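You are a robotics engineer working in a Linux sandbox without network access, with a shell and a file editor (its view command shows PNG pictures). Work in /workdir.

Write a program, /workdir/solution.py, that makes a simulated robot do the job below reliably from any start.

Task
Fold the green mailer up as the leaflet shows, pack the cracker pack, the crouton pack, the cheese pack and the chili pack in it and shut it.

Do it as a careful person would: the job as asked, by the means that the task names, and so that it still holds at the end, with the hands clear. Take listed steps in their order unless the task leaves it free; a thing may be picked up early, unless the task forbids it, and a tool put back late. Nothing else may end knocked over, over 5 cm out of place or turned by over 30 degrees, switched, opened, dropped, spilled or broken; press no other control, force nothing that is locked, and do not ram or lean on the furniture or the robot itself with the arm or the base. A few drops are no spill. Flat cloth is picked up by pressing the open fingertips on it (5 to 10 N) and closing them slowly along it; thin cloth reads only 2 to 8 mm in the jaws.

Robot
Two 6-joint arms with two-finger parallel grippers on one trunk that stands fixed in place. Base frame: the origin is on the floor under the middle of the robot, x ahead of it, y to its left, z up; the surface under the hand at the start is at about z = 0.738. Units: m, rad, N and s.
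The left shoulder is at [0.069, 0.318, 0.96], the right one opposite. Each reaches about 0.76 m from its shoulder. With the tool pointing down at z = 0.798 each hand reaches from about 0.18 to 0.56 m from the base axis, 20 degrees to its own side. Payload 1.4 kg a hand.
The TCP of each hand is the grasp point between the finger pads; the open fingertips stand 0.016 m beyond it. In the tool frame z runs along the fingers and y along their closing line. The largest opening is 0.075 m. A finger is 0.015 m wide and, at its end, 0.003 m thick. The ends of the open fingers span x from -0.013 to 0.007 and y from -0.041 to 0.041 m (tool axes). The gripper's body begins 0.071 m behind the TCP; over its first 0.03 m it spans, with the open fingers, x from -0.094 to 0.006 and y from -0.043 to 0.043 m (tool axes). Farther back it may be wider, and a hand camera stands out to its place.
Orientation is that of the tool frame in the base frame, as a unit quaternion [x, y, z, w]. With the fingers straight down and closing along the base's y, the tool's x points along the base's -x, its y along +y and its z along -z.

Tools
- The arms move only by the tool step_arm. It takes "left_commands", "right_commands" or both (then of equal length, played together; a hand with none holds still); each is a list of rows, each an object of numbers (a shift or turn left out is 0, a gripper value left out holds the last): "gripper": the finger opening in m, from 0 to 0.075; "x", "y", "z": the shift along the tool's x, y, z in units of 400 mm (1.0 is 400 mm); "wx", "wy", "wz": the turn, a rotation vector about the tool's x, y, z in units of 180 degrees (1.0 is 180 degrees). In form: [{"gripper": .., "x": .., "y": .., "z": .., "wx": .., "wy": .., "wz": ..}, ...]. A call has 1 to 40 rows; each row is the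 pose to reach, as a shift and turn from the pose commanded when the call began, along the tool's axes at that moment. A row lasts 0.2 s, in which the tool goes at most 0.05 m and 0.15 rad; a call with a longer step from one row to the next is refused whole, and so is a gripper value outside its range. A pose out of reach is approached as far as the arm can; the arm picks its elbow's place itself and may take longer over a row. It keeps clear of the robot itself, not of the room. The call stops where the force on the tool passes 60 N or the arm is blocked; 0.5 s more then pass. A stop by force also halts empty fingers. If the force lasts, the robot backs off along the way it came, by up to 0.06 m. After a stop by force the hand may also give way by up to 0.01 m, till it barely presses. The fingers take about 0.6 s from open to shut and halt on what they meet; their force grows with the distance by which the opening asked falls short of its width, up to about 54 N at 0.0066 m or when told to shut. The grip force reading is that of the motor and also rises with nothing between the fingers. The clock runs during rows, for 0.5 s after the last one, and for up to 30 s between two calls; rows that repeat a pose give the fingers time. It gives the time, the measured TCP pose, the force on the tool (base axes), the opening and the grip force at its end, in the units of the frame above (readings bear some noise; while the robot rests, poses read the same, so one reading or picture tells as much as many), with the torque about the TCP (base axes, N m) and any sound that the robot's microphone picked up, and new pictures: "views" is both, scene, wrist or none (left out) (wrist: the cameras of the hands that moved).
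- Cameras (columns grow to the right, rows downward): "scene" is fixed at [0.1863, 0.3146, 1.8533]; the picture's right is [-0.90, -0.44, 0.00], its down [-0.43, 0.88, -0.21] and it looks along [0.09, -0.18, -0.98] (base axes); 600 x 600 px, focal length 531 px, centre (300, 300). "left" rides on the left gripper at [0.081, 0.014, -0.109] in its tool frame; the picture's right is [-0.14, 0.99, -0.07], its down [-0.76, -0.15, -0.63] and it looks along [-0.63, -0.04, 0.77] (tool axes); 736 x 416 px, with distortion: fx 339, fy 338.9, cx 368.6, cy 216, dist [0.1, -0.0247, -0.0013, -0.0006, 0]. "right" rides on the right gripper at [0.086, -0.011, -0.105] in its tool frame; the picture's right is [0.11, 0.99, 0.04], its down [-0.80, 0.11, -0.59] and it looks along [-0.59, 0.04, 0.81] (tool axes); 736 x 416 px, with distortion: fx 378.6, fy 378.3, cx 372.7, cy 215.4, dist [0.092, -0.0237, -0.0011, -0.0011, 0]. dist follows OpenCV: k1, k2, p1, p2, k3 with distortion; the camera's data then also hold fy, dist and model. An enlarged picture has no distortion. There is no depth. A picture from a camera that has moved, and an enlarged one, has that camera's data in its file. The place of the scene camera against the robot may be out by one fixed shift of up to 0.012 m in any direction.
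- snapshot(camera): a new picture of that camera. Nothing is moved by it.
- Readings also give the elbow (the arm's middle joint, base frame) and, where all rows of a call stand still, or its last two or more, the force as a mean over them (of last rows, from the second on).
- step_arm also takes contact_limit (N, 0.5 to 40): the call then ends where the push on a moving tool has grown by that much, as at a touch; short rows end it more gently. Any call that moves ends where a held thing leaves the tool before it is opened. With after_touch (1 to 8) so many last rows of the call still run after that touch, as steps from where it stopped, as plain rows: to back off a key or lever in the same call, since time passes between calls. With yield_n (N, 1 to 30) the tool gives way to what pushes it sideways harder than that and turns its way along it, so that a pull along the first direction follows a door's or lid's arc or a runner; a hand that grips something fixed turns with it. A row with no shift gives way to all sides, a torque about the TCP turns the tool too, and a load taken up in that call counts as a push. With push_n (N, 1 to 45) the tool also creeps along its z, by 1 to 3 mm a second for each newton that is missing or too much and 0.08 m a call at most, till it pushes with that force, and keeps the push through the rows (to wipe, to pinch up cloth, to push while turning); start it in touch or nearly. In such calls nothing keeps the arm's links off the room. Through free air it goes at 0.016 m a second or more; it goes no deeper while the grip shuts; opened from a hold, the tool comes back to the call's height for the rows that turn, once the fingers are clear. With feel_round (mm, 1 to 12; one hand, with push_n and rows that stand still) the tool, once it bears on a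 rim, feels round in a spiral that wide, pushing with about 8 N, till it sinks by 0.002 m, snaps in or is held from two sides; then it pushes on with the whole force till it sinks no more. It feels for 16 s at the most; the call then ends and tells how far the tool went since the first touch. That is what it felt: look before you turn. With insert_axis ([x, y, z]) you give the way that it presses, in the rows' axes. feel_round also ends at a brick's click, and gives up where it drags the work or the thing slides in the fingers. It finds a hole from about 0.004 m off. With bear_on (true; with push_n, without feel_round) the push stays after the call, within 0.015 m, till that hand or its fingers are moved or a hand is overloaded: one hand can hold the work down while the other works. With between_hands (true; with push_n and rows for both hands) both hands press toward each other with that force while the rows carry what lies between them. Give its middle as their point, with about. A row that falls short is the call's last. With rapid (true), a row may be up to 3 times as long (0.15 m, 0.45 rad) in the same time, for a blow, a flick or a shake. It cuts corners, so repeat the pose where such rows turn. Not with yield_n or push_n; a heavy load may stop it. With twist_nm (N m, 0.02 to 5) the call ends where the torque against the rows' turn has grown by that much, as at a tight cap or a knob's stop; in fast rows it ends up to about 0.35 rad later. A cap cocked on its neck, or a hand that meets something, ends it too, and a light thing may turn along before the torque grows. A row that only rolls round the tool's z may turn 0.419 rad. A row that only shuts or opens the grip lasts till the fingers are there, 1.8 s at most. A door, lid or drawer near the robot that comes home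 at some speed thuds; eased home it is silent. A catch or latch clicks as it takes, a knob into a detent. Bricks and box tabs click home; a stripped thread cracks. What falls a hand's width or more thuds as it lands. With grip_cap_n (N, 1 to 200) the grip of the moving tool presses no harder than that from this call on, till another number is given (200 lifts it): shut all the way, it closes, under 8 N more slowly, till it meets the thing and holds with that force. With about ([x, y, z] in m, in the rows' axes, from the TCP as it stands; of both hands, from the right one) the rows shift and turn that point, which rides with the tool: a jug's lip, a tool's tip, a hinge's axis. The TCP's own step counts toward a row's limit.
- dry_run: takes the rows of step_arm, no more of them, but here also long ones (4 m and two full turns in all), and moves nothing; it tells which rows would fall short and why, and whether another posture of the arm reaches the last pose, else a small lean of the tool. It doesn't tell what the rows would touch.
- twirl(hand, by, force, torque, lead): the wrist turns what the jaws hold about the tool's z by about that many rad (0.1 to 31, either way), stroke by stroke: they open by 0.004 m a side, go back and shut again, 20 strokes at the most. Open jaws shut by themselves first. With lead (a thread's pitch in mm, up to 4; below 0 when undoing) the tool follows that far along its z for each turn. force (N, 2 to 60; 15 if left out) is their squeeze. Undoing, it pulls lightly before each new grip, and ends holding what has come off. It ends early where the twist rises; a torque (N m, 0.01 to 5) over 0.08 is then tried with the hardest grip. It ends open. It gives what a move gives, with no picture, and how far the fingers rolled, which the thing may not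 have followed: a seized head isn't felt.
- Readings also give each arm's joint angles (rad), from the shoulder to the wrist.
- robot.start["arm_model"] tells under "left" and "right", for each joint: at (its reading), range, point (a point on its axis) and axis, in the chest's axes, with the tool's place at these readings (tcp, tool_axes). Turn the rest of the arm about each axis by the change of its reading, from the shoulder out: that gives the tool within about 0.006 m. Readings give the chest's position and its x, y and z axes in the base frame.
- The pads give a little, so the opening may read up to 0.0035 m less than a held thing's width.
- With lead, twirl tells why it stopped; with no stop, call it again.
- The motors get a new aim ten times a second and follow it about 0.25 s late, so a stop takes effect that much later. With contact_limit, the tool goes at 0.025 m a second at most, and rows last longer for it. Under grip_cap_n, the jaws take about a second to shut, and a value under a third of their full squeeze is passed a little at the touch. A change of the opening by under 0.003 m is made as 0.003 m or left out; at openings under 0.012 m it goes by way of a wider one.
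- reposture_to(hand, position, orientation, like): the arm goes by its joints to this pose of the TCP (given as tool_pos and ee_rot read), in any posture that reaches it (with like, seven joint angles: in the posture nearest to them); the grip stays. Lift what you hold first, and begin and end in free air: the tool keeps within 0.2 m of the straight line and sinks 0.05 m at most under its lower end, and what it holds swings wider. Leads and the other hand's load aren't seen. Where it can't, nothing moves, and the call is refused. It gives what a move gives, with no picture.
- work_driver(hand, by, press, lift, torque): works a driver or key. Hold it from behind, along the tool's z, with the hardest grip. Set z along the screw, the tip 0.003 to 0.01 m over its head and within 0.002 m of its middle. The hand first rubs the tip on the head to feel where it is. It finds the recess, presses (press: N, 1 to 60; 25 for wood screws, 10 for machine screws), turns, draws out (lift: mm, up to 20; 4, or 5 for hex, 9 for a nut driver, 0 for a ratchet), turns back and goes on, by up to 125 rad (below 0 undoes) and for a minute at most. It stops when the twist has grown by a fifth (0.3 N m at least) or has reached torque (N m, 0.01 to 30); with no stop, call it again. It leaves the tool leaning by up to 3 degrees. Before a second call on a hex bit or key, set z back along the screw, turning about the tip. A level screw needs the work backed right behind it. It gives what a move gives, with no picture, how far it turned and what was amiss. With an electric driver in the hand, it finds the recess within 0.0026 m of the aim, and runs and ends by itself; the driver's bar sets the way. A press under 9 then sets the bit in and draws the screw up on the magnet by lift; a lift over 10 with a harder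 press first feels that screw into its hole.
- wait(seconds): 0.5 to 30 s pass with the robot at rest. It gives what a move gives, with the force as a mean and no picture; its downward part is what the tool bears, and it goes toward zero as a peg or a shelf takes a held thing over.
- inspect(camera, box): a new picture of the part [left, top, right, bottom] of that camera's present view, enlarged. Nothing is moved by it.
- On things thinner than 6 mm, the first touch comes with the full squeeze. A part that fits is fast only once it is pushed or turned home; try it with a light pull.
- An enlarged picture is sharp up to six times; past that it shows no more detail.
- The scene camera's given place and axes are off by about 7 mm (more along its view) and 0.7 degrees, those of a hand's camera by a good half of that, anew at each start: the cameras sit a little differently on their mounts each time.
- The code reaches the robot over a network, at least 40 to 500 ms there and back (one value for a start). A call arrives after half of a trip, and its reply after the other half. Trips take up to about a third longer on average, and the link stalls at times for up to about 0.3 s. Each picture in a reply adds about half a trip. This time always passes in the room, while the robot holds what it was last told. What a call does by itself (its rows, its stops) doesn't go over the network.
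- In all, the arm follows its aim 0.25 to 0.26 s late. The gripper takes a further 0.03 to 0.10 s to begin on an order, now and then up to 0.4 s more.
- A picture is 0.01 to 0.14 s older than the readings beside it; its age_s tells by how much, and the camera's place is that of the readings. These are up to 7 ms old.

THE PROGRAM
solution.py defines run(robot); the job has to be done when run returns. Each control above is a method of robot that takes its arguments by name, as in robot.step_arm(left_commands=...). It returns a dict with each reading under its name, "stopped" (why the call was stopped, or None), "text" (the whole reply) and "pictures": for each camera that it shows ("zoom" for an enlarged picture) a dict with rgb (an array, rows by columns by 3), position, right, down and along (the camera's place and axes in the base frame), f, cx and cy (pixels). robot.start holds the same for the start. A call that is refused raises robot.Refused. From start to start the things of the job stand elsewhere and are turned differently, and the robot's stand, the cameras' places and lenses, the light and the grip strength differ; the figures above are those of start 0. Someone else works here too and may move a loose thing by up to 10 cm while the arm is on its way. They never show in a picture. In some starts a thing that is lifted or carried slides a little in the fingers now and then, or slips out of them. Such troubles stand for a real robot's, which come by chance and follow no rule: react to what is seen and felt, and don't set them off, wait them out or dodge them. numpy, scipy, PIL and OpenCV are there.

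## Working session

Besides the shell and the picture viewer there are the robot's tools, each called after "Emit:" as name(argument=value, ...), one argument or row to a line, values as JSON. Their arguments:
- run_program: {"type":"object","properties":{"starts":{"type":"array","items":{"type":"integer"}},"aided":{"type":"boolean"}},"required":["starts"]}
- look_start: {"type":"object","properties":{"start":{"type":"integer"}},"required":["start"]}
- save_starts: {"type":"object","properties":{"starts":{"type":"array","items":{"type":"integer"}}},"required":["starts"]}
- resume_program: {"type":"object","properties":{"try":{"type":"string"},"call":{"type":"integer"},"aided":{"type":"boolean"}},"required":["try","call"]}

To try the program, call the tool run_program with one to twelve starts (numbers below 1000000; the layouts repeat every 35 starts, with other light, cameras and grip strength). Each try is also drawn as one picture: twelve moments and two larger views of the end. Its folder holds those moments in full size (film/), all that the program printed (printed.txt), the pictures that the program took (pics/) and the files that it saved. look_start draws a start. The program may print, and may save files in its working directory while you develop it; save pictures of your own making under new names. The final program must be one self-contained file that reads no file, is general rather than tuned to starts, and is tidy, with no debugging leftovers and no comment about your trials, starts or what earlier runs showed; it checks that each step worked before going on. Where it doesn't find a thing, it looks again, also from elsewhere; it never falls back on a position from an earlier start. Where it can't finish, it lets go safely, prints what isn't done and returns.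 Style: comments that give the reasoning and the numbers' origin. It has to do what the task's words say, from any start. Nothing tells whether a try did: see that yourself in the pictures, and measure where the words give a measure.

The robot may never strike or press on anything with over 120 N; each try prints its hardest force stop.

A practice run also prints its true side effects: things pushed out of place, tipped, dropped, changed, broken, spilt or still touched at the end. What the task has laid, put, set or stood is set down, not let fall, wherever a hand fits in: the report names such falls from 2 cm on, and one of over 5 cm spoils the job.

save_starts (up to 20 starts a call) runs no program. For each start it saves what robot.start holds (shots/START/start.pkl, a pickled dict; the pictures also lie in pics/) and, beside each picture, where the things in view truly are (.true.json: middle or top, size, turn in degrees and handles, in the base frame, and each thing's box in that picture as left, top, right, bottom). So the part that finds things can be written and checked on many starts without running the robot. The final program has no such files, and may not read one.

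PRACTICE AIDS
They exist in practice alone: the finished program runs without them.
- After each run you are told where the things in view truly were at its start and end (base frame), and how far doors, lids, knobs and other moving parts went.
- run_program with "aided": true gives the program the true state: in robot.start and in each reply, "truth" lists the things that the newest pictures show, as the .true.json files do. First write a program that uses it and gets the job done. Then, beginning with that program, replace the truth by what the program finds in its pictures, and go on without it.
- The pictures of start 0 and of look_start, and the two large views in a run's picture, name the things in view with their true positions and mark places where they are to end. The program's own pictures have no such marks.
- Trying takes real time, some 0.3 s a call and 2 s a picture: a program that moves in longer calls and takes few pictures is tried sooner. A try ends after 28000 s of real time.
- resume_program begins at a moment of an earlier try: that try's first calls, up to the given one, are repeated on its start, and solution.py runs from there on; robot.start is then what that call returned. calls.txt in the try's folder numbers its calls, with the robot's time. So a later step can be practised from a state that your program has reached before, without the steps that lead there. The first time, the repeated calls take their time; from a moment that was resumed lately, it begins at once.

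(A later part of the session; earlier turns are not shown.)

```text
start 9: the program ran to its end; ended at 1039 s after 541 calls; force stops 2, the hardest at 73 N; side effects: tb crackers broken; picture: runs/070_start9/film.png
truly, at the start (base frame, m): green mailer middle [0.392, 0.146, 0.733], turned -101.0 degrees; cracker pack middle [0.268, 0.344, 0.741], turned 18.0 degrees; green mailer inside top [0.396, 0.145, 0.735], turned -101.0 degrees; crouton pack middle [0.406, -0.169, 0.741], turned 173.0 degrees; cheese pack middle [0.579, 0.403, 0.74], turned -174.0 degrees; chili pack middle [0.298, -0.19, 0.74], turned 80.0 degrees; green mailer right front ear middle [0.275, 0.037, 0.733], turned to -0.0 degrees (shut 90.0, open 0.0); green mailer right inner wall middle [0.354, -0.055, 0.733], turned to 0.0 degrees (shut 90.0, open 0.0); green mailer right wall top middle [0.36, -0.021, 0.733], turned to 0.0 degrees (shut 90.0, open 0.0); green mailer right outer wall middle [0.367, 0.013, 0.733], turned to 0.0 degrees (shut 90.0, open 0.0); green mailer left front ear middle [0.324, 0.29, 0.733], turned to -0.0 degrees (shut 90.0, open 0.0); green mailer front wall middle [0.299, 0.164, 0.733], turned to 0.0 degrees (shut 90.0, open 0.0); green mailer left outer wall middle [0.418, 0.278, 0.733], turned to 0.0 degrees (shut 90.0, open 0.0); green mailer left wall top middle [0.425, 0.312, 0.733], turned to 0.0 degrees (shut 90.0, open 0.0); green mailer right back ear middle [0.46, 0.001, 0.733], turned to 0.0 degrees (shut 90.0, open 0.0); green mailer left inner wall middle [0.431, 0.346, 0.733], turned to 0.0 degrees (shut 90.0, open 0.0)
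truly, at the end (base frame, m): green mailer middle [0.418, -0.008, 0.733], turned -88.0 degrees; cracker pack middle [0.457, 0.482, 0.741], turned 29.0 degrees; green mailer inside top [0.422, -0.007, 0.735], turned -88.0 degrees; crouton pack middle [0.528, -0.348, 0.741], turned 174.0 degrees; cheese pack middle [0.579, 0.403, 0.74], turned -174.0 degrees; chili pack middle [0.423, -0.368, 0.74], turned -10.0 degrees; green mailer left front ear middle [0.371, 0.092, 0.77], turned to 88.1 degrees (shut 90.0, open 0.0); green mailer left inner wall middle [0.413, 0.129, 0.757], turned to 98.8 degrees (shut 90.0, open 0.0); green mailer right front ear middle [0.378, -0.115, 0.769], turned to 78.7 degrees (shut 90.0, open 0.0); green mailer left wall top middle [0.412, 0.159, 0.748], turned to 59.7 degrees (shut 90.0, open 0.0); green mailer left outer wall middle [0.413, 0.127, 0.739], turned to 10.9 degrees (shut 90.0, open 0.0); green mailer right inner wall middle [0.425, -0.208, 0.759], turned to 0.0 degrees (shut 90.0, open 0.0); green mailer right wall top middle [0.424, -0.175, 0.75], turned to 0.1 degrees (shut 90.0, open 0.0); green mailer front wall middle [0.346, -0.01, 0.763], turned to 75.5 degrees (shut 90.0, open 0.0); green mailer left back ear middle [0.486, 0.099, 0.774], turned to 81.3 degrees (shut 90.0, open 0.0); green mailer right outer wall middle [0.423, -0.141, 0.741], turned to 14.8 degrees (shut 90.0, open 0.0)
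truly, parts that move: green mailer right front ear turns from 90 (shut) to 0 (open) degrees: -0 at the start, -1 to 161.5 on the way, 78.7 at the end; green mailer right inner wall turns from 90 (shut) to 0 (open) degrees: 0 at the start, 0 to 0.1 on the way, 0 at the end; green mailer right wall top turns from 90 (shut) to 0 (open) degrees: 0 at the start, 0 to 0.3 on the way, 0.1 at the end; green mailer right outer wall turns from 90 (shut) to 0 (open) degrees: 0 at the start, 0 to 23.6 on the way, 14.8 at the end; green mailer left front ear turns from 90 (shut) to 0 (open) degrees: -0 at the start, -1 to 163.1 on the way, 88.1 at the end; green mailer front wall turns from 90 (shut) to 0 (open) degrees: 0 at the start, 0 to 134.7 on the way, 75.5 at the end; green mailer left outer wall turns from 90 (shut) to 0 (open) degrees: 0 at the start, 0 to 94.6 on the way, 10.9 at the end; green mailer left wall top turns from 90 (shut) to 0 (open) degrees: 0 at the start, -7 to 83.1 on the way, 59.7 at the end

start 11: the program ran to its end; ended at 1238 s after 700 calls; force stops 0; side effects: tb chili broken; picture: runs/070_start11/film.png
truly, at the start (base frame, m): green mailer middle [0.366, 0.016, 0.745], turned -122.0 degrees; cracker pack middle [0.679, 0.123, 0.752], turned 146.0 degrees; green mailer inside top [0.369, 0.014, 0.747], turned -122.0 degrees; crouton pack middle [0.444, -0.319, 0.752], turned -148.0 degrees; cheese pack middle [0.315, -0.267, 0.753], turned 27.0 degrees; chili pack middle [0.549, 0.426, 0.752], turned 119.0 degrees; green mailer right outer wall middle [0.295, -0.099, 0.745], turned to 0.0 degrees (shut 90.0, open 0.0); green mailer left front ear middle [0.353, 0.175, 0.745], turned to -0.0 degrees (shut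 90.0, open 0.0); green mailer right wall top middle [0.277, -0.129, 0.745], turned to 0.0 degrees (shut 90.0, open 0.0); green mailer right back ear middle [0.379, -0.143, 0.745], turned to 0.0 degrees (shut 90.0, open 0.0); green mailer right inner wall middle [0.259, -0.158, 0.745], turned to 0.0 degrees (shut 90.0, open 0.0); green mailer left outer wall middle [0.437, 0.131, 0.745], turned to 0.0 degrees (shut 90.0, open 0.0); green mailer left wall top middle [0.455, 0.161, 0.745], turned to 0.0 degrees (shut 90.0, open 0.0); green mailer right front ear middle [0.218, -0.044, 0.745], turned to -0.0 degrees (shut 90.0, open 0.0); green mailer left inner wall middle [0.473, 0.19, 0.745], turned to 0.0 degrees (shut 90.0, open 0.0); green mailer front wall middle [0.285, 0.066, 0.745], turned to 0.0 degrees (shut 90.0, open 0.0)
truly, at the end (base frame, m): green mailer middle [0.46, 0.002, 0.745], turned -91.0 degrees; green mailer right wall top middle [0.458, -0.098, 0.808], turned to 90.7 degrees (shut 90.0, open 0.0); green mailer left wall top middle [0.461, 0.102, 0.808], turned to 90.4 degrees (shut 90.0, open 0.0); green mailer tuck flap middle [0.371, 0.003, 0.803], turned to 16.1 degrees (shut 90.0, open 0.0); green mailer right lid wing middle [0.457, -0.091, 0.786], turned to 88.9 degrees (shut 90.0, open 0.0); green mailer left lid wing middle [0.459, 0.094, 0.786], turned to 88.9 degrees (shut 90.0, open 0.0); green mailer right outer wall middle [0.458, -0.102, 0.777], turned to 89.6 degrees (shut 90.0, open 0.0); green mailer left outer wall middle [0.461, 0.105, 0.777], turned to 89.6 degrees (shut 90.0, open 0.0); green mailer front wall middle [0.396, 0.003, 0.776], turned to 91.1 degrees (shut 90.0, open 0.0); green mailer lid middle [0.46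, 0.002, 0.809], turned to 87.8 degrees (shut 90.0, open 0.0); green mailer back wall middle [0.523, 0.001, 0.777], turned to 91.2 degrees (shut 90.0, open 0.0)
truly, parts that move: green mailer right outer wall turns from 90 (shut) to 0 (open) degrees: 0 at the start, 0 to 90.4 on the way, 89.6 at the end; green mailer left front ear turns from 90 (shut) to 0 (open) degrees: -0 at the start, -1.2 to 157 on the way, 89.6 at the end; green mailer right wall top turns from 90 (shut) to 0 (open) degrees: 0 at the start, 0 to 99.4 on the way, 90.7 at the end; green mailer right back ear turns from 90 (shut) to 0 (open) degrees: 0 at the start, 0 to 155.2 on the way, 89.6 at the end; green mailer right inner wall turns from 90 (shut) to 0 (open) degrees: 0 at the start, 0 to 109.1 on the way, 88.7 at the end; green mailer left outer wall turns from 90 (shut) to 0 (open) degrees: 0 at the start, 0 to 90.5 on the way, 89.6 at the end; green mailer left wall top turns from 90 (shut) to 0 (open) degrees: 0 at the start, 0 to 94.6 on the way, 90.4 at the end; green mailer right front ear turns from 90 (shut) to 0 (open) degrees: -0 at the start, -1.2 to 163.1 on the way, 89.6 at the end

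start 13: the program ran to its end; ended at 247 s after 151 calls; force stops 0; side effects: none; picture: runs/070_start13/film.png
truly, at the start (base frame, m): green mailer middle [0.461, 0.229, 0.748], turned -83.0 degrees; cracker pack middle [0.492, 0.532, 0.757], turned -97.0 degrees; green mailer inside top [0.465, 0.23, 0.75], turned -83.0 degrees; crouton pack middle [0.641, 0.445, 0.757], turned -77.0 degrees; cheese pack middle [0.466, -0.106, 0.756], turned -176.0 degrees; chili pack middle [0.653, -0.073, 0.755], turned 27.0 degrees; green mailer left front ear middle [0.352, 0.346, 0.748], turned to -0.0 degrees (shut 90.0, open 0.0); green mailer left outer wall middle [0.445, 0.363, 0.748], turned to 0.0 degrees (shut 90.0, open 0.0); green mailer left wall top middle [0.441, 0.398, 0.748], turned to 0.0 degrees (shut 90.0, open 0.0); green mailer front wall middle [0.366, 0.218, 0.748], turned to 0.0 degrees (shut 90.0, open 0.0); green mailer left inner wall middle [0.437, 0.432, 0.748], turned to 0.0 degrees (shut 90.0, open 0.0); green mailer left back ear middle [0.539, 0.368, 0.748], turned to 0.0 degrees (shut 90.0, open 0.0); green mailer right front ear middle [0.382, 0.091, 0.748], turned to -0.0 degrees (shut 90.0, open 0.0); green mailer back wall middle [0.556, 0.241, 0.748], turned to -0.0 degrees (shut 90.0, open 0.0); green mailer right outer wall middle [0.476, 0.095, 0.748], turned to 0.0 degrees (shut 90.0, open 0.0); green mailer left lid wing middle [0.636, 0.366, 0.748], turned to 0.0 degrees (shut 90.0, open 0.0)
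truly, at the end (base frame, m): green mailer middle [0.455, 0.223, 0.748], turned -81.0 degrees; cracker pack middle [0.492, 0.532, 0.757], turned -97.0 degrees; green mailer inside top [0.459, 0.223, 0.75], turned -81.0 degrees; crouton pack middle [0.551, 0.507, 0.757], turned -81.0 degrees; cheese pack middle [0.422, -0.341, 0.756], turned 173.0 degrees; chili pack middle [0.653, -0.073, 0.755], turned 27.0 degrees; green mailer front wall middle [0.361, 0.208, 0.748], turned to 0.0 degrees (shut 90.0, open 0.0); green mailer left front ear middle [0.343, 0.336, 0.748], turned to 0.0 degrees (shut 90.0, open 0.0); green mailer right front ear middle [0.382, 0.081, 0.749], turned to 0.0 degrees (shut 90.0, open 0.0); green mailer left outer wall middle [0.435, 0.356, 0.748], turned to 0.0 degrees (shut 90.0, open 0.0); green mailer right outer wall middle [0.476, 0.089, 0.749], turned to 0.0 degrees (shut 90.0, open 0.0); green mailer left wall top middle [0.43, 0.391, 0.748], turned to 0.0 degrees (shut 90.0, open 0.0); green mailer right wall top middle [0.481, 0.055, 0.749], turned to 0.0 degrees (shut 90.0, open 0.0); green mailer left inner wall middle [0.425, 0.425, 0.748], turned to -0.0 degrees (shut 90.0, open 0.0); green mailer right inner wall middle [0.486, 0.021, 0.749], turned to 0.0 degrees (shut 90.0, open 0.0); green mailer back wall middle [0.55, 0.237, 0.748], turned to -0.0 degrees (shut 90.0, open 0.0)
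truly, parts that move: green mailer left front ear turns from 90 (shut) to 0 (open) degrees: -0 at the start, -0 to -0 on the way, 0 at the end; green mailer left outer wall turns from 90 (shut) to 0 (open) degrees: 0 at the start, 0 to 0 on the way, 0 at the end; green mailer left wall top turns from 90 (shut) to 0 (open) degrees: 0 at the start, 0 to 0 on the way, 0 at the end; green mailer front wall turns from 90 (shut) to 0 (open) degrees: 0 at the start, 0 to 0 on the way, 0 at the end; green mailer left inner wall turns from 90 (shut) to 0 (open) degrees: 0 at the start, 0 to 0 on the way, -0 at the end; green mailer left back ear turns from 90 (shut) to 0 (open) degrees: 0 at the start, 0 to 0.2 on the way, 0.2 at the end; green mailer right front ear turns from 90 (shut) to 0 (open) degrees: -0 at the start, -0 to -0 on the way, 0 at the end; green mailer back wall turns from 90 (shut) to 0 (open) degrees: -0 at the start, -0 to -0 on the way, -0 at the end

start 14: the program ran to its end; ended at 1111 s after 556 calls; force stops 0; side effects: tb box is still touched; picture: runs/070_start14/film.png
truly, at the start (base frame, m): green mailer middle [0.285, 0.151, 0.736], turned -93.0 degrees; cracker pack middle [0.416, -0.054, 0.743], turned -130.0 degrees; green mailer inside top [0.289, 0.151, 0.738], turned -93.0 degrees; crouton pack middle [0.522, 0.341, 0.743], turned -112.0 degrees; cheese pack middle [0.371, -0.203, 0.743], turned 131.0 degrees; chili pack middle [0.329, 0.488, 0.742], turned 67.0 degrees; green mailer left wall top middle [0.295, 0.321, 0.736], turned to 0.0 degrees (shut 90.0, open 0.0); green mailer left inner wall middle [0.297, 0.355, 0.736], turned to 0.0 degrees (shut 90.0, open 0.0); green mailer left outer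 wall middle [0.293, 0.286, 0.736], turned to 0.0 degrees (shut 90.0, open 0.0); green mailer left front ear middle [0.199, 0.285, 0.736], turned to -0.0 degrees (shut 90.0, open 0.0); green mailer left back ear middle [0.387, 0.274, 0.736], turned to 0.0 degrees (shut 90.0, open 0.0); green mailer front wall middle [0.19, 0.157, 0.736], turned to 0.0 degrees (shut 90.0, open 0.0); green mailer back wall middle [0.38, 0.145, 0.736], turned to -0.0 degrees (shut 90.0, open 0.0); green mailer left lid wing middle [0.482, 0.255, 0.736], turned to 0.0 degrees (shut 90.0, open 0.0); green mailer lid middle [0.474, 0.14, 0.736], turned to -0.0 degrees (shut 90.0, open 0.0); green mailer right front ear middle [0.183, 0.028, 0.736], turned to -0.0 degrees (shut 90.0, open 0.0)
truly, at the end (base frame, m): green mailer middle [0.316, -0.003, 0.736], turned -98.0 degrees; cracker pack middle [0.353, -0.396, 0.743], turned 159.0 degrees; green mailer inside top [0.32, -0.004, 0.738], turned -98.0 degrees; crouton pack middle [0.47, 0.398, 0.743], turned -165.0 degrees; cheese pack middle [0.437, -0.327, 0.743], turned 174.0 degrees; chili pack middle [0.329, 0.488, 0.742], turned 67.0 degrees; green mailer back wall middle [0.411, -0.017, 0.736], turned to -0.0 degrees (shut 90.0, open 0.0); green mailer front wall middle [0.225, 0.01, 0.749], turned to 23.5 degrees (shut 90.0, open 0.0); green mailer right outer wall middle [0.297, -0.137, 0.737], turned to 0.6 degrees (shut 90.0, open 0.0); green mailer right back ear middle [0.395, -0.116, 0.765], turned to 88.4 degrees (shut 90.0, open 0.0); green mailer right front ear middle [0.207, -0.117, 0.748], turned to 0.2 degrees (shut 90.0, open 0.0); green mailer left back ear middle [0.424, 0.082, 0.765], turned to 90.1 degrees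 (shut 90.0, open 0.0); green mailer right wall top middle [0.292, -0.171, 0.737], turned to -0.0 degrees (shut 90.0, open 0.0); green mailer left outer wall middle [0.336, 0.131, 0.736], turned to 0.0 degrees (shut 90.0, open 0.0); green mailer left front ear middle [0.244, 0.137, 0.748], turned to 0.0 degrees (shut 90.0, open 0.0); green mailer right inner wall middle [0.287, -0.205, 0.737], turned to -0.0 degrees (shut 90.0, open 0.0)
truly, parts that move: green mailer left wall top turns from 90 (shut) to 0 (open) degrees: 0 at the start, 0 to 0 on the way, -0 at the end; green mailer left inner wall turns from 90 (shut) to 0 (open) degrees: 0 at the start, 0 to 0 on the way, 0 at the end; green mailer left outer wall turns from 90 (shut) to 0 (open) degrees: 0 at the start, 0 to 0 on the way, 0 at the end; green mailer left front ear turns from 90 (shut) to 0 (open) degrees: -0 at the start, -0 to -0 on the way, 0 at the end; green mailer left back ear turns from 90 (shut) to 0 (open) degrees: 0 at the start, 0 to 157.7 on the way, 90.1 at the end; green mailer front wall turns from 90 (shut) to 0 (open) degrees: 0 at the start, 0 to 27.4 on the way, 23.5 at the end; green mailer back wall turns from 90 (shut) to 0 (open) degrees: -0 at the start, -0.2 to 0.8 on the way, -0 at the end; green mailer left lid wing turns from 90 (shut) to 0 (open) degrees: 0 at the start, 0 to 0 on the way, 0 at the end

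start 15: the program ran to its end; ended at 1446 s after 693 calls; force stops 0; side effects: none; picture: runs/070_start15/film.png
truly, at the start (base frame, m): green mailer middle [0.415, 0.097, 0.746], turned -128.0 degrees; cracker pack middle [0.573, -0.245, 0.753], turned 128.0 degrees; green mailer inside top [0.418, 0.094, 0.747], turned -128.0 degrees; crouton pack middle [0.438, 0.47, 0.753], turned 107.0 degrees; cheese pack middle [0.337, -0.187, 0.753], turned 43.0 degrees; chili pack middle [0.673, 0.383, 0.752], turned -27.0 degrees; green mailer right inner wall middle [0.289, -0.064, 0.746], turned to 0.0 degrees (shut 90.0, open 0.0); green mailer right wall top middle [0.31, -0.037, 0.746], turned to 0.0 degrees (shut 90.0, open 0.0); green mailer right outer wall middle [0.331, -0.01, 0.746], turned to 0.0 degrees (shut 90.0, open 0.0); green mailer right back ear middle [0.409, -0.063, 0.746], turned to 0.0 degrees (shut 90.0, open 0.0); green mailer front wall middle [0.34, 0.155, 0.746], turned to 0.0 degrees (shut 90.0, open 0.0); green mailer left front ear middle [0.42, 0.256, 0.746], turned to -0.0 degrees (shut 90.0, open 0.0); green mailer right front ear middle [0.261, 0.054, 0.746], turned to -0.0 degrees (shut 90.0, open 0.0); green mailer right lid wing middle [0.494, -0.112, 0.746], turned to 0.0 degrees (shut 90.0, open 0.0); green mailer left outer wall middle [0.498, 0.203, 0.746], turned to 0.0 degrees (shut 90.0, open 0.0); green mailer back wall middle [0.49, 0.037, 0.746], turned to -0.0 degrees (shut 90.0, open 0.0)
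truly, at the end (base frame, m): green mailer middle [0.452, -0.004, 0.746], turned -96.0 degrees; green mailer right wall top middle [0.442, -0.104, 0.809], turned to 92.7 degrees (shut 90.0, open 0.0); green mailer left wall top middle [0.461, 0.096, 0.809], turned to 91.3 degrees (shut 90.0, open 0.0); green mailer left front ear middle [0.426, 0.099, 0.777], turned to 89.6 degrees (shut 90.0, open 0.0); green mailer right lid wing middle [0.443, -0.096, 0.783], turned to 89.0 degrees (shut 90.0, open 0.0); green mailer right outer wall middle [0.442, -0.107, 0.778], turned to 89.6 degrees (shut 90.0, open 0.0); green mailer right inner wall middle [0.442, -0.1, 0.778], turned to 86.6 degrees (shut 90.0, open 0.0); green mailer left lid wing middle [0.461, 0.088, 0.783], turned to 89.0 degrees (shut 90.0, open 0.0); green mailer left outer wall middle [0.462, 0.099, 0.778], turned to 89.6 degrees (shut 90.0, open 0.0); green mailer left inner wall middle [0.461, 0.092, 0.778], turned to 88.1 degrees (shut 90.0, open 0.0); green mailer front wall middle [0.388, 0.002, 0.777], turned to 89.3 degrees (shut 90.0, open 0.0); green mailer tuck flap middle [0.391, 0.002, 0.776], turned to 88.5 degrees (shut 90.0, open 0.0); green mailer lid middle [0.452, -0.004, 0.807], turned to 91.1 degrees (shut 90.0, open 0.0); green mailer back wall middle [0.515, -0.01, 0.778], turned to 91.0 degrees (shut 90.0, open 0.0)
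truly, parts that move: green mailer right inner wall turns from 90 (shut) to 0 (open) degrees: 0 at the start, 0 to 109 on the way, 86.6 at the end; green mailer right wall top turns from 90 (shut) to 0 (open) degrees: 0 at the start, 0 to 99.3 on the way, 92.7 at the end; green mailer right outer wall turns from 90 (shut) to 0 (open) degrees: 0 at the start, 0 to 90.4 on the way, 89.6 at the end; green mailer right back ear turns from 90 (shut) to 0 (open) degrees: 0 at the start, 0 to 156.5 on the way, 89.6 at the end; green mailer front wall turns from 90 (shut) to 0 (open) degrees: 0 at the start, 0 to 135.1 on the way, 89.3 at the end; green mailer left front ear turns from 90 (shut) to 0 (open) degrees: -0 at the start, -1.5 to 161.5 on the way, 89.6 at the end; green mailer right front ear turns from 90 (shut) to 0 (open) degrees: -0 at the start, -1.5 to 161.8 on the way, 89.6 at the end; green mailer right lid wing turns from 90 (shut) to 0 (open) degrees: 0 at the start, 0 to 95.1 on the way, 89 at the end

start 16: the program ran to its end; ended at 1386 s after 649 calls; force stops 0; side effects: none; picture: runs/070_start16/film.png
truly, at the start (base frame, m): green mailer middle [0.312, 0.136, 0.74], turned -101.0 degrees; cracker pack middle [0.366, -0.297, 0.747], turned -48.0 degrees; green mailer inside top [0.316, 0.136, 0.741], turned -101.0 degrees; crouton pack middle [0.381, 0.626, 0.747], turned 43.0 degrees; cheese pack middle [0.371, -0.161, 0.747], turned -171.0 degrees; chili pack middle [0.429, 0.488, 0.746], turned 34.0 degrees; green mailer right outer wall middle [0.286, 0.004, 0.74], turned to 0.0 degrees (shut 90.0, open 0.0); green mailer right wall top middle [0.279, -0.03, 0.74], turned to 0.0 degrees (shut 90.0, open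 0.0); green mailer right inner wall middle [0.272, -0.064, 0.74], turned to 0.0 degrees (shut 90.0, open 0.0); green mailer left inner wall middle [0.351, 0.337, 0.74], turned to 0.0 degrees (shut 90.0, open 0.0); green mailer right front ear middle [0.195, 0.028, 0.74], turned to -0.0 degrees (shut 90.0, open 0.0); green mailer right back ear middle [0.379, -0.008, 0.74], turned to 0.0 degrees (shut 90.0, open 0.0); green mailer left wall top middle [0.345, 0.303, 0.74], turned to 0.0 degrees (shut 90.0, open 0.0); green mailer left outer wall middle [0.338, 0.269, 0.74], turned to 0.0 degrees (shut 90.0, open 0.0); green mailer left front ear middle [0.244, 0.281, 0.74], turned to -0.0 degrees (shut 90.0, open 0.0); green mailer front wall middle [0.218, 0.155, 0.74], turned to 0.0 degrees (shut 90.0, open 0.0)
truly, at the end (base frame, m): green mailer middle [0.454, 0.005, 0.74], turned -92.0 degrees; green mailer right wall top middle [0.45, -0.095, 0.803], turned to 90.5 degrees (shut 90.0, open 0.0); green mailer left front ear middle [0.422, 0.107, 0.77], turned to 89.6 degrees (shut 90.0, open 0.0); green mailer left wall top middle [0.458, 0.105, 0.803], turned to 91.3 degrees (shut 90.0, open 0.0); green mailer right lid wing middle [0.45, -0.087, 0.777], turned to 89.0 degrees (shut 90.0, open 0.0); green mailer right outer wall middle [0.449, -0.098, 0.771], turned to 89.6 degrees (shut 90.0, open 0.0); green mailer right inner wall middle [0.45, -0.091, 0.772], turned to 88.9 degrees (shut 90.0, open 0.0); green mailer left lid wing middle [0.457, 0.097, 0.777], turned to 89.0 degrees (shut 90.0, open 0.0); green mailer left outer wall middle [0.458, 0.109, 0.771], turned to 89.6 degrees (shut 90.0, open 0.0); green mailer front wall middle [0.389, 0.008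, 0.771], turned to 89.2 degrees (shut 90.0, open 0.0); green mailer left inner wall middle [0.457, 0.101, 0.772], turned to 88.0 degrees (shut 90.0, open 0.0); green mailer tuck flap middle [0.392, 0.008, 0.77], turned to 88.6 degrees (shut 90.0, open 0.0); green mailer lid middle [0.454, 0.005, 0.8], turned to 91.0 degrees (shut 90.0, open 0.0); green mailer back wall middle [0.517, 0.003, 0.771], turned to 91.1 degrees (shut 90.0, open 0.0)
truly, parts that move: green mailer right outer wall turns from 90 (shut) to 0 (open) degrees: 0 at the start, 0 to 90.4 on the way, 89.6 at the end; green mailer right wall top turns from 90 (shut) to 0 (open) degrees: 0 at the start, 0 to 99.4 on the way, 90.5 at the end; green mailer right inner wall turns from 90 (shut) to 0 (open) degrees: 0 at the start, 0 to 108.7 on the way, 88.9 at the end; green mailer left inner wall turns from 90 (shut) to 0 (open) degrees: 0 at the start, 0 to 108.5 on the way, 88 at the end; green mailer right front ear turns from 90 (shut) to 0 (open) degrees: -0 at the start, -2.6 to 155.5 on the way, 89.6 at the end; green mailer right back ear turns from 90 (shut) to 0 (open) degrees: 0 at the start, 0 to 157.8 on the way, 89.6 at the end; green mailer left wall top turns from 90 (shut) to 0 (open) degrees: 0 at the start, 0 to 99.2 on the way, 91.3 at the end; green mailer left outer wall turns from 90 (shut) to 0 (open) degrees: 0 at the start, 0 to 90.4 on the way, 89.6 at the end

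start 18: the program ran to its end; ended at 865 s after 472 calls; force stops 0; side effects: tb box back is still touched; picture: runs/070_start18/film.png
truly, at the start (base frame, m): green mailer middle [0.3, 0.134, 0.746], turned -110.0 degrees; cracker pack middle [0.409, 0.478, 0.753], turned -153.0 degrees; green mailer inside top [0.304, 0.133, 0.747], turned -110.0 degrees; crouton pack middle [0.243, 0.411, 0.753], turned 7.0 degrees; cheese pack middle [0.297, -0.129, 0.752], turned -26.0 degrees; chili pack middle [0.425, -0.137, 0.753], turned 80.0 degrees; green mailer right outer wall middle [0.254, 0.007, 0.746], turned to 0.0 degrees (shut 90.0, open 0.0); green mailer right wall top middle [0.242, -0.025, 0.746], turned to 0.0 degrees (shut 90.0, open 0.0); green mailer left front ear middle [0.256, 0.287, 0.746], turned to -0.0 degrees (shut 90.0, open 0.0); green mailer left outer wall middle [0.346, 0.261, 0.746], turned to 0.0 degrees (shut 90.0, open 0.0); green mailer left wall top middle [0.358, 0.294, 0.746], turned to 0.0 degrees (shut 90.0, open 0.0); green mailer right back ear middle [0.345, -0.019, 0.746], turned to 0.0 degrees (shut 90.0, open 0.0); green mailer right inner wall middle [0.23, -0.058, 0.746], turned to 0.0 degrees (shut 90.0, open 0.0); green mailer left inner wall middle [0.37, 0.326, 0.746], turned to 0.0 degrees (shut 90.0, open 0.0); green mailer right front ear middle [0.168, 0.046, 0.746], turned to -0.0 degrees (shut 90.0, open 0.0); green mailer front wall middle [0.211, 0.167, 0.746], turned to 0.0 degrees (shut 90.0, open 0.0)
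truly, at the end (base frame, m): green mailer middle [0.331, 0.011, 0.746], turned -118.0 degrees; cracker pack middle [0.409, 0.478, 0.753], turned -153.0 degrees; green mailer inside top [0.334, 0.009, 0.747], turned -118.0 degrees; crouton pack middle [0.243, 0.411, 0.753], turned 7.0 degrees; cheese pack middle [0.43, -0.382, 0.752], turned -103.0 degrees; chili pack middle [0.322, -0.412, 0.753], turned -24.0 degrees; green mailer left back ear middle [0.46, 0.056, 0.774], turned to 90.5 degrees (shut 90.0, open 0.0); green mailer back wall middle [0.416, -0.033, 0.746], turned to -0.0 degrees (shut 90.0, open 0.0); green mailer left lid wing middle [0.553, 0.025, 0.746], turned to 0.1 degrees (shut 90.0, open 0.0); green mailer left outer wall middle [0.393, 0.131, 0.746], turned to 0.0 degrees (shut 90.0, open 0.0); green mailer lid middle [0.499, -0.077, 0.746], turned to 0.0 degrees (shut 90.0, open 0.0); green mailer left wall top middle [0.409, 0.162, 0.746], turned to -0.0 degrees (shut 90.0, open 0.0); green mailer right back ear middle [0.369, -0.119, 0.774], turned to 95.5 degrees (shut 90.0, open 0.0); green mailer left inner wall middle [0.425, 0.192, 0.746], turned to 0.0 degrees (shut 90.0, open 0.0); green mailer left front ear middle [0.307, 0.169, 0.746], turned to -0.0 degrees (shut 90.0, open 0.0); green mailer front wall middle [0.246, 0.055, 0.746], turned to -0.0 degrees (shut 90.0, open 0.0)
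truly, parts that move: green mailer right outer wall turns from 90 (shut) to 0 (open) degrees: 0 at the start, 0 to 0 on the way, -0 at the end; green mailer right wall top turns from 90 (shut) to 0 (open) degrees: 0 at the start, 0 to 0 on the way, 0 at the end; green mailer left front ear turns from 90 (shut) to 0 (open) degrees: -0 at the start, -0 to -0 on the way, -0 at the end; green mailer left outer wall turns from 90 (shut) to 0 (open) degrees: 0 at the start, 0 to 0.1 on the way, 0 at the end; green mailer left wall top turns from 90 (shut) to 0 (open) degrees: 0 at the start, 0 to 0 on the way, -0 at the end; green mailer right back ear turns from 90 (shut) to 0 (open) degrees: 0 at the start, 0 to 159.2 on the way, 95.5 at the end; green mailer right inner wall turns from 90 (shut) to 0 (open) degrees: 0 at the start, 0 to 0 on the way, -0 at the end; green mailer left inner wall turns from 90 (shut) to 0 (open) degrees: 0 at the start, 0 to 0 on the way, 0 at the end
```

```bash
cd /workdir && ls && cat dev/sum.sh && bash dev/sum.sh 070 | cut -c1-220 | head -150
```

```text
dev
pics
runs
shots
solution.py
src
start0
tmp
#!/bin/bash
# sum.sh run : one short block per start
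for d in $(ls -d runs/$1_start* | sort -V); do echo "== ${d#runs/}: $(grep -oE '^CK [a-zA-Z]+ #[0-9]+' $d/log.txt | sed 's/CK //; s/ #/:/' | tr '\n' ' ') | $(grep -E '^(TROUBLE|real|[A-Za-z]*Error)' $d/log.txt | tr '\n' ' ' | cut -c1-170)"; grep -E '^   > ' $d/log.txt | grep -v 'heard: click' | sed -E 's/ hand ?: row.? [0-9, -]+ \(row [0-9]+: the arm would//; s/stopped in row [0-9]+ //; s/^   >//; s/; short by.*//; s/\[.*\]//' | cut -c1-70 | head -${N:-6} | tr '\n' ';'; echo; done
== 070_start4: survey:65 laid:199 beL:236 beR:263 fw:305 feL:329 feR:352 lsL:375 lsR:400  | TROUBLE the left wall's tabs won't click home real 1540 cpu 48 
 LIMIT 488 left 0  go; LIMIT 495 left 2  go;
== 070_start6: survey:65 laid:158 beL:187 beR:213 fw:263 feL:288 feR:313 lsL:339 lsR:363 lw:430 tray:455 packed:567 shut:640  | real 1822 cpu 54 

== 070_start7: survey:65 laid:178 beL:206 beR:235 fw:277 feL:301 feR:324 lsL:349 lsR:375 lw:439 tray:463 packed:595 shut:656  | real 1904 cpu 50 
 LIMIT 85 right 2  go; LIMIT 94 right 0  go; 472 heard: crack; LIMIT 473 left 1  go; LIMIT 474 left 0  go; LIMIT 475 left 0  go;
== 070_start9: survey:65 laid:170 beL:208 beR:241 fw:288 feL:314 feR:336 lsL:358 lsR:382  | TROUBLE the left wall's tabs won't click home real 1634 cpu 47 
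 71 heard: crack; LIMIT 72 left 1  go; LIMIT 73 left 0  go; LIMIT 74 left 0  go; LIMIT 75 left 0  go; 75 (left hand): the force on the tool passed its limit at 70 N (the r;
== 070_start11: survey:65 laid:181 beL:212 beR:238 fw:283 feL:308 feR:332 lsL:355 lsR:379 lw:493 tray:520 packed:633 shut:700  | real 1956 cpu 54 

== 070_start13: survey:78  | TROUBLE a pack is no longer to be seen real 247 cpu 21 

== 070_start14: survey:65 laid:353 beL:382 beR:407  | TROUBLE the front wall won't stay folded real 1239 cpu 59 
 LIMIT 132 left 2  go; 411 right hand out of reach, approached as far as the arm can: row 7 ; 434 right hand out of reach, approached as far as the arm can: row 13; 438 left hand out of reach, approached as far as the ar
== 070_start15: survey:65 laid:155 beL:192 beR:220 fw:261 feL:286 feR:308 lsL:334 lsR:358 lw:418 tray:439 packed:571 shut:693  | real 2092 cpu 55 

== 070_start16: survey:65 laid:146 beL:175 beR:203 fw:249 feL:273 feR:300 lsL:325 lsR:348 lw:412 tray:437 packed:552 shut:649  | real 2078 cpu 53 
 208 right hand out of reach, approached as far as the arm can: row 12; REFUSED 209 reposture_to it found no way there; nothing moved;
== 070_start18: survey:65 laid:343 beL:372  | TROUBLE the right back ear won't stay folded real 974 cpu 50 
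 119 left hand out of reach, approached as far as the arm can: row 3 (; REFUSED 120 reposture_to it found no way there; nothing moved; 122 left hand out of reach, approached as far as the arm can: row 1 (; REFUSED 123 re
```

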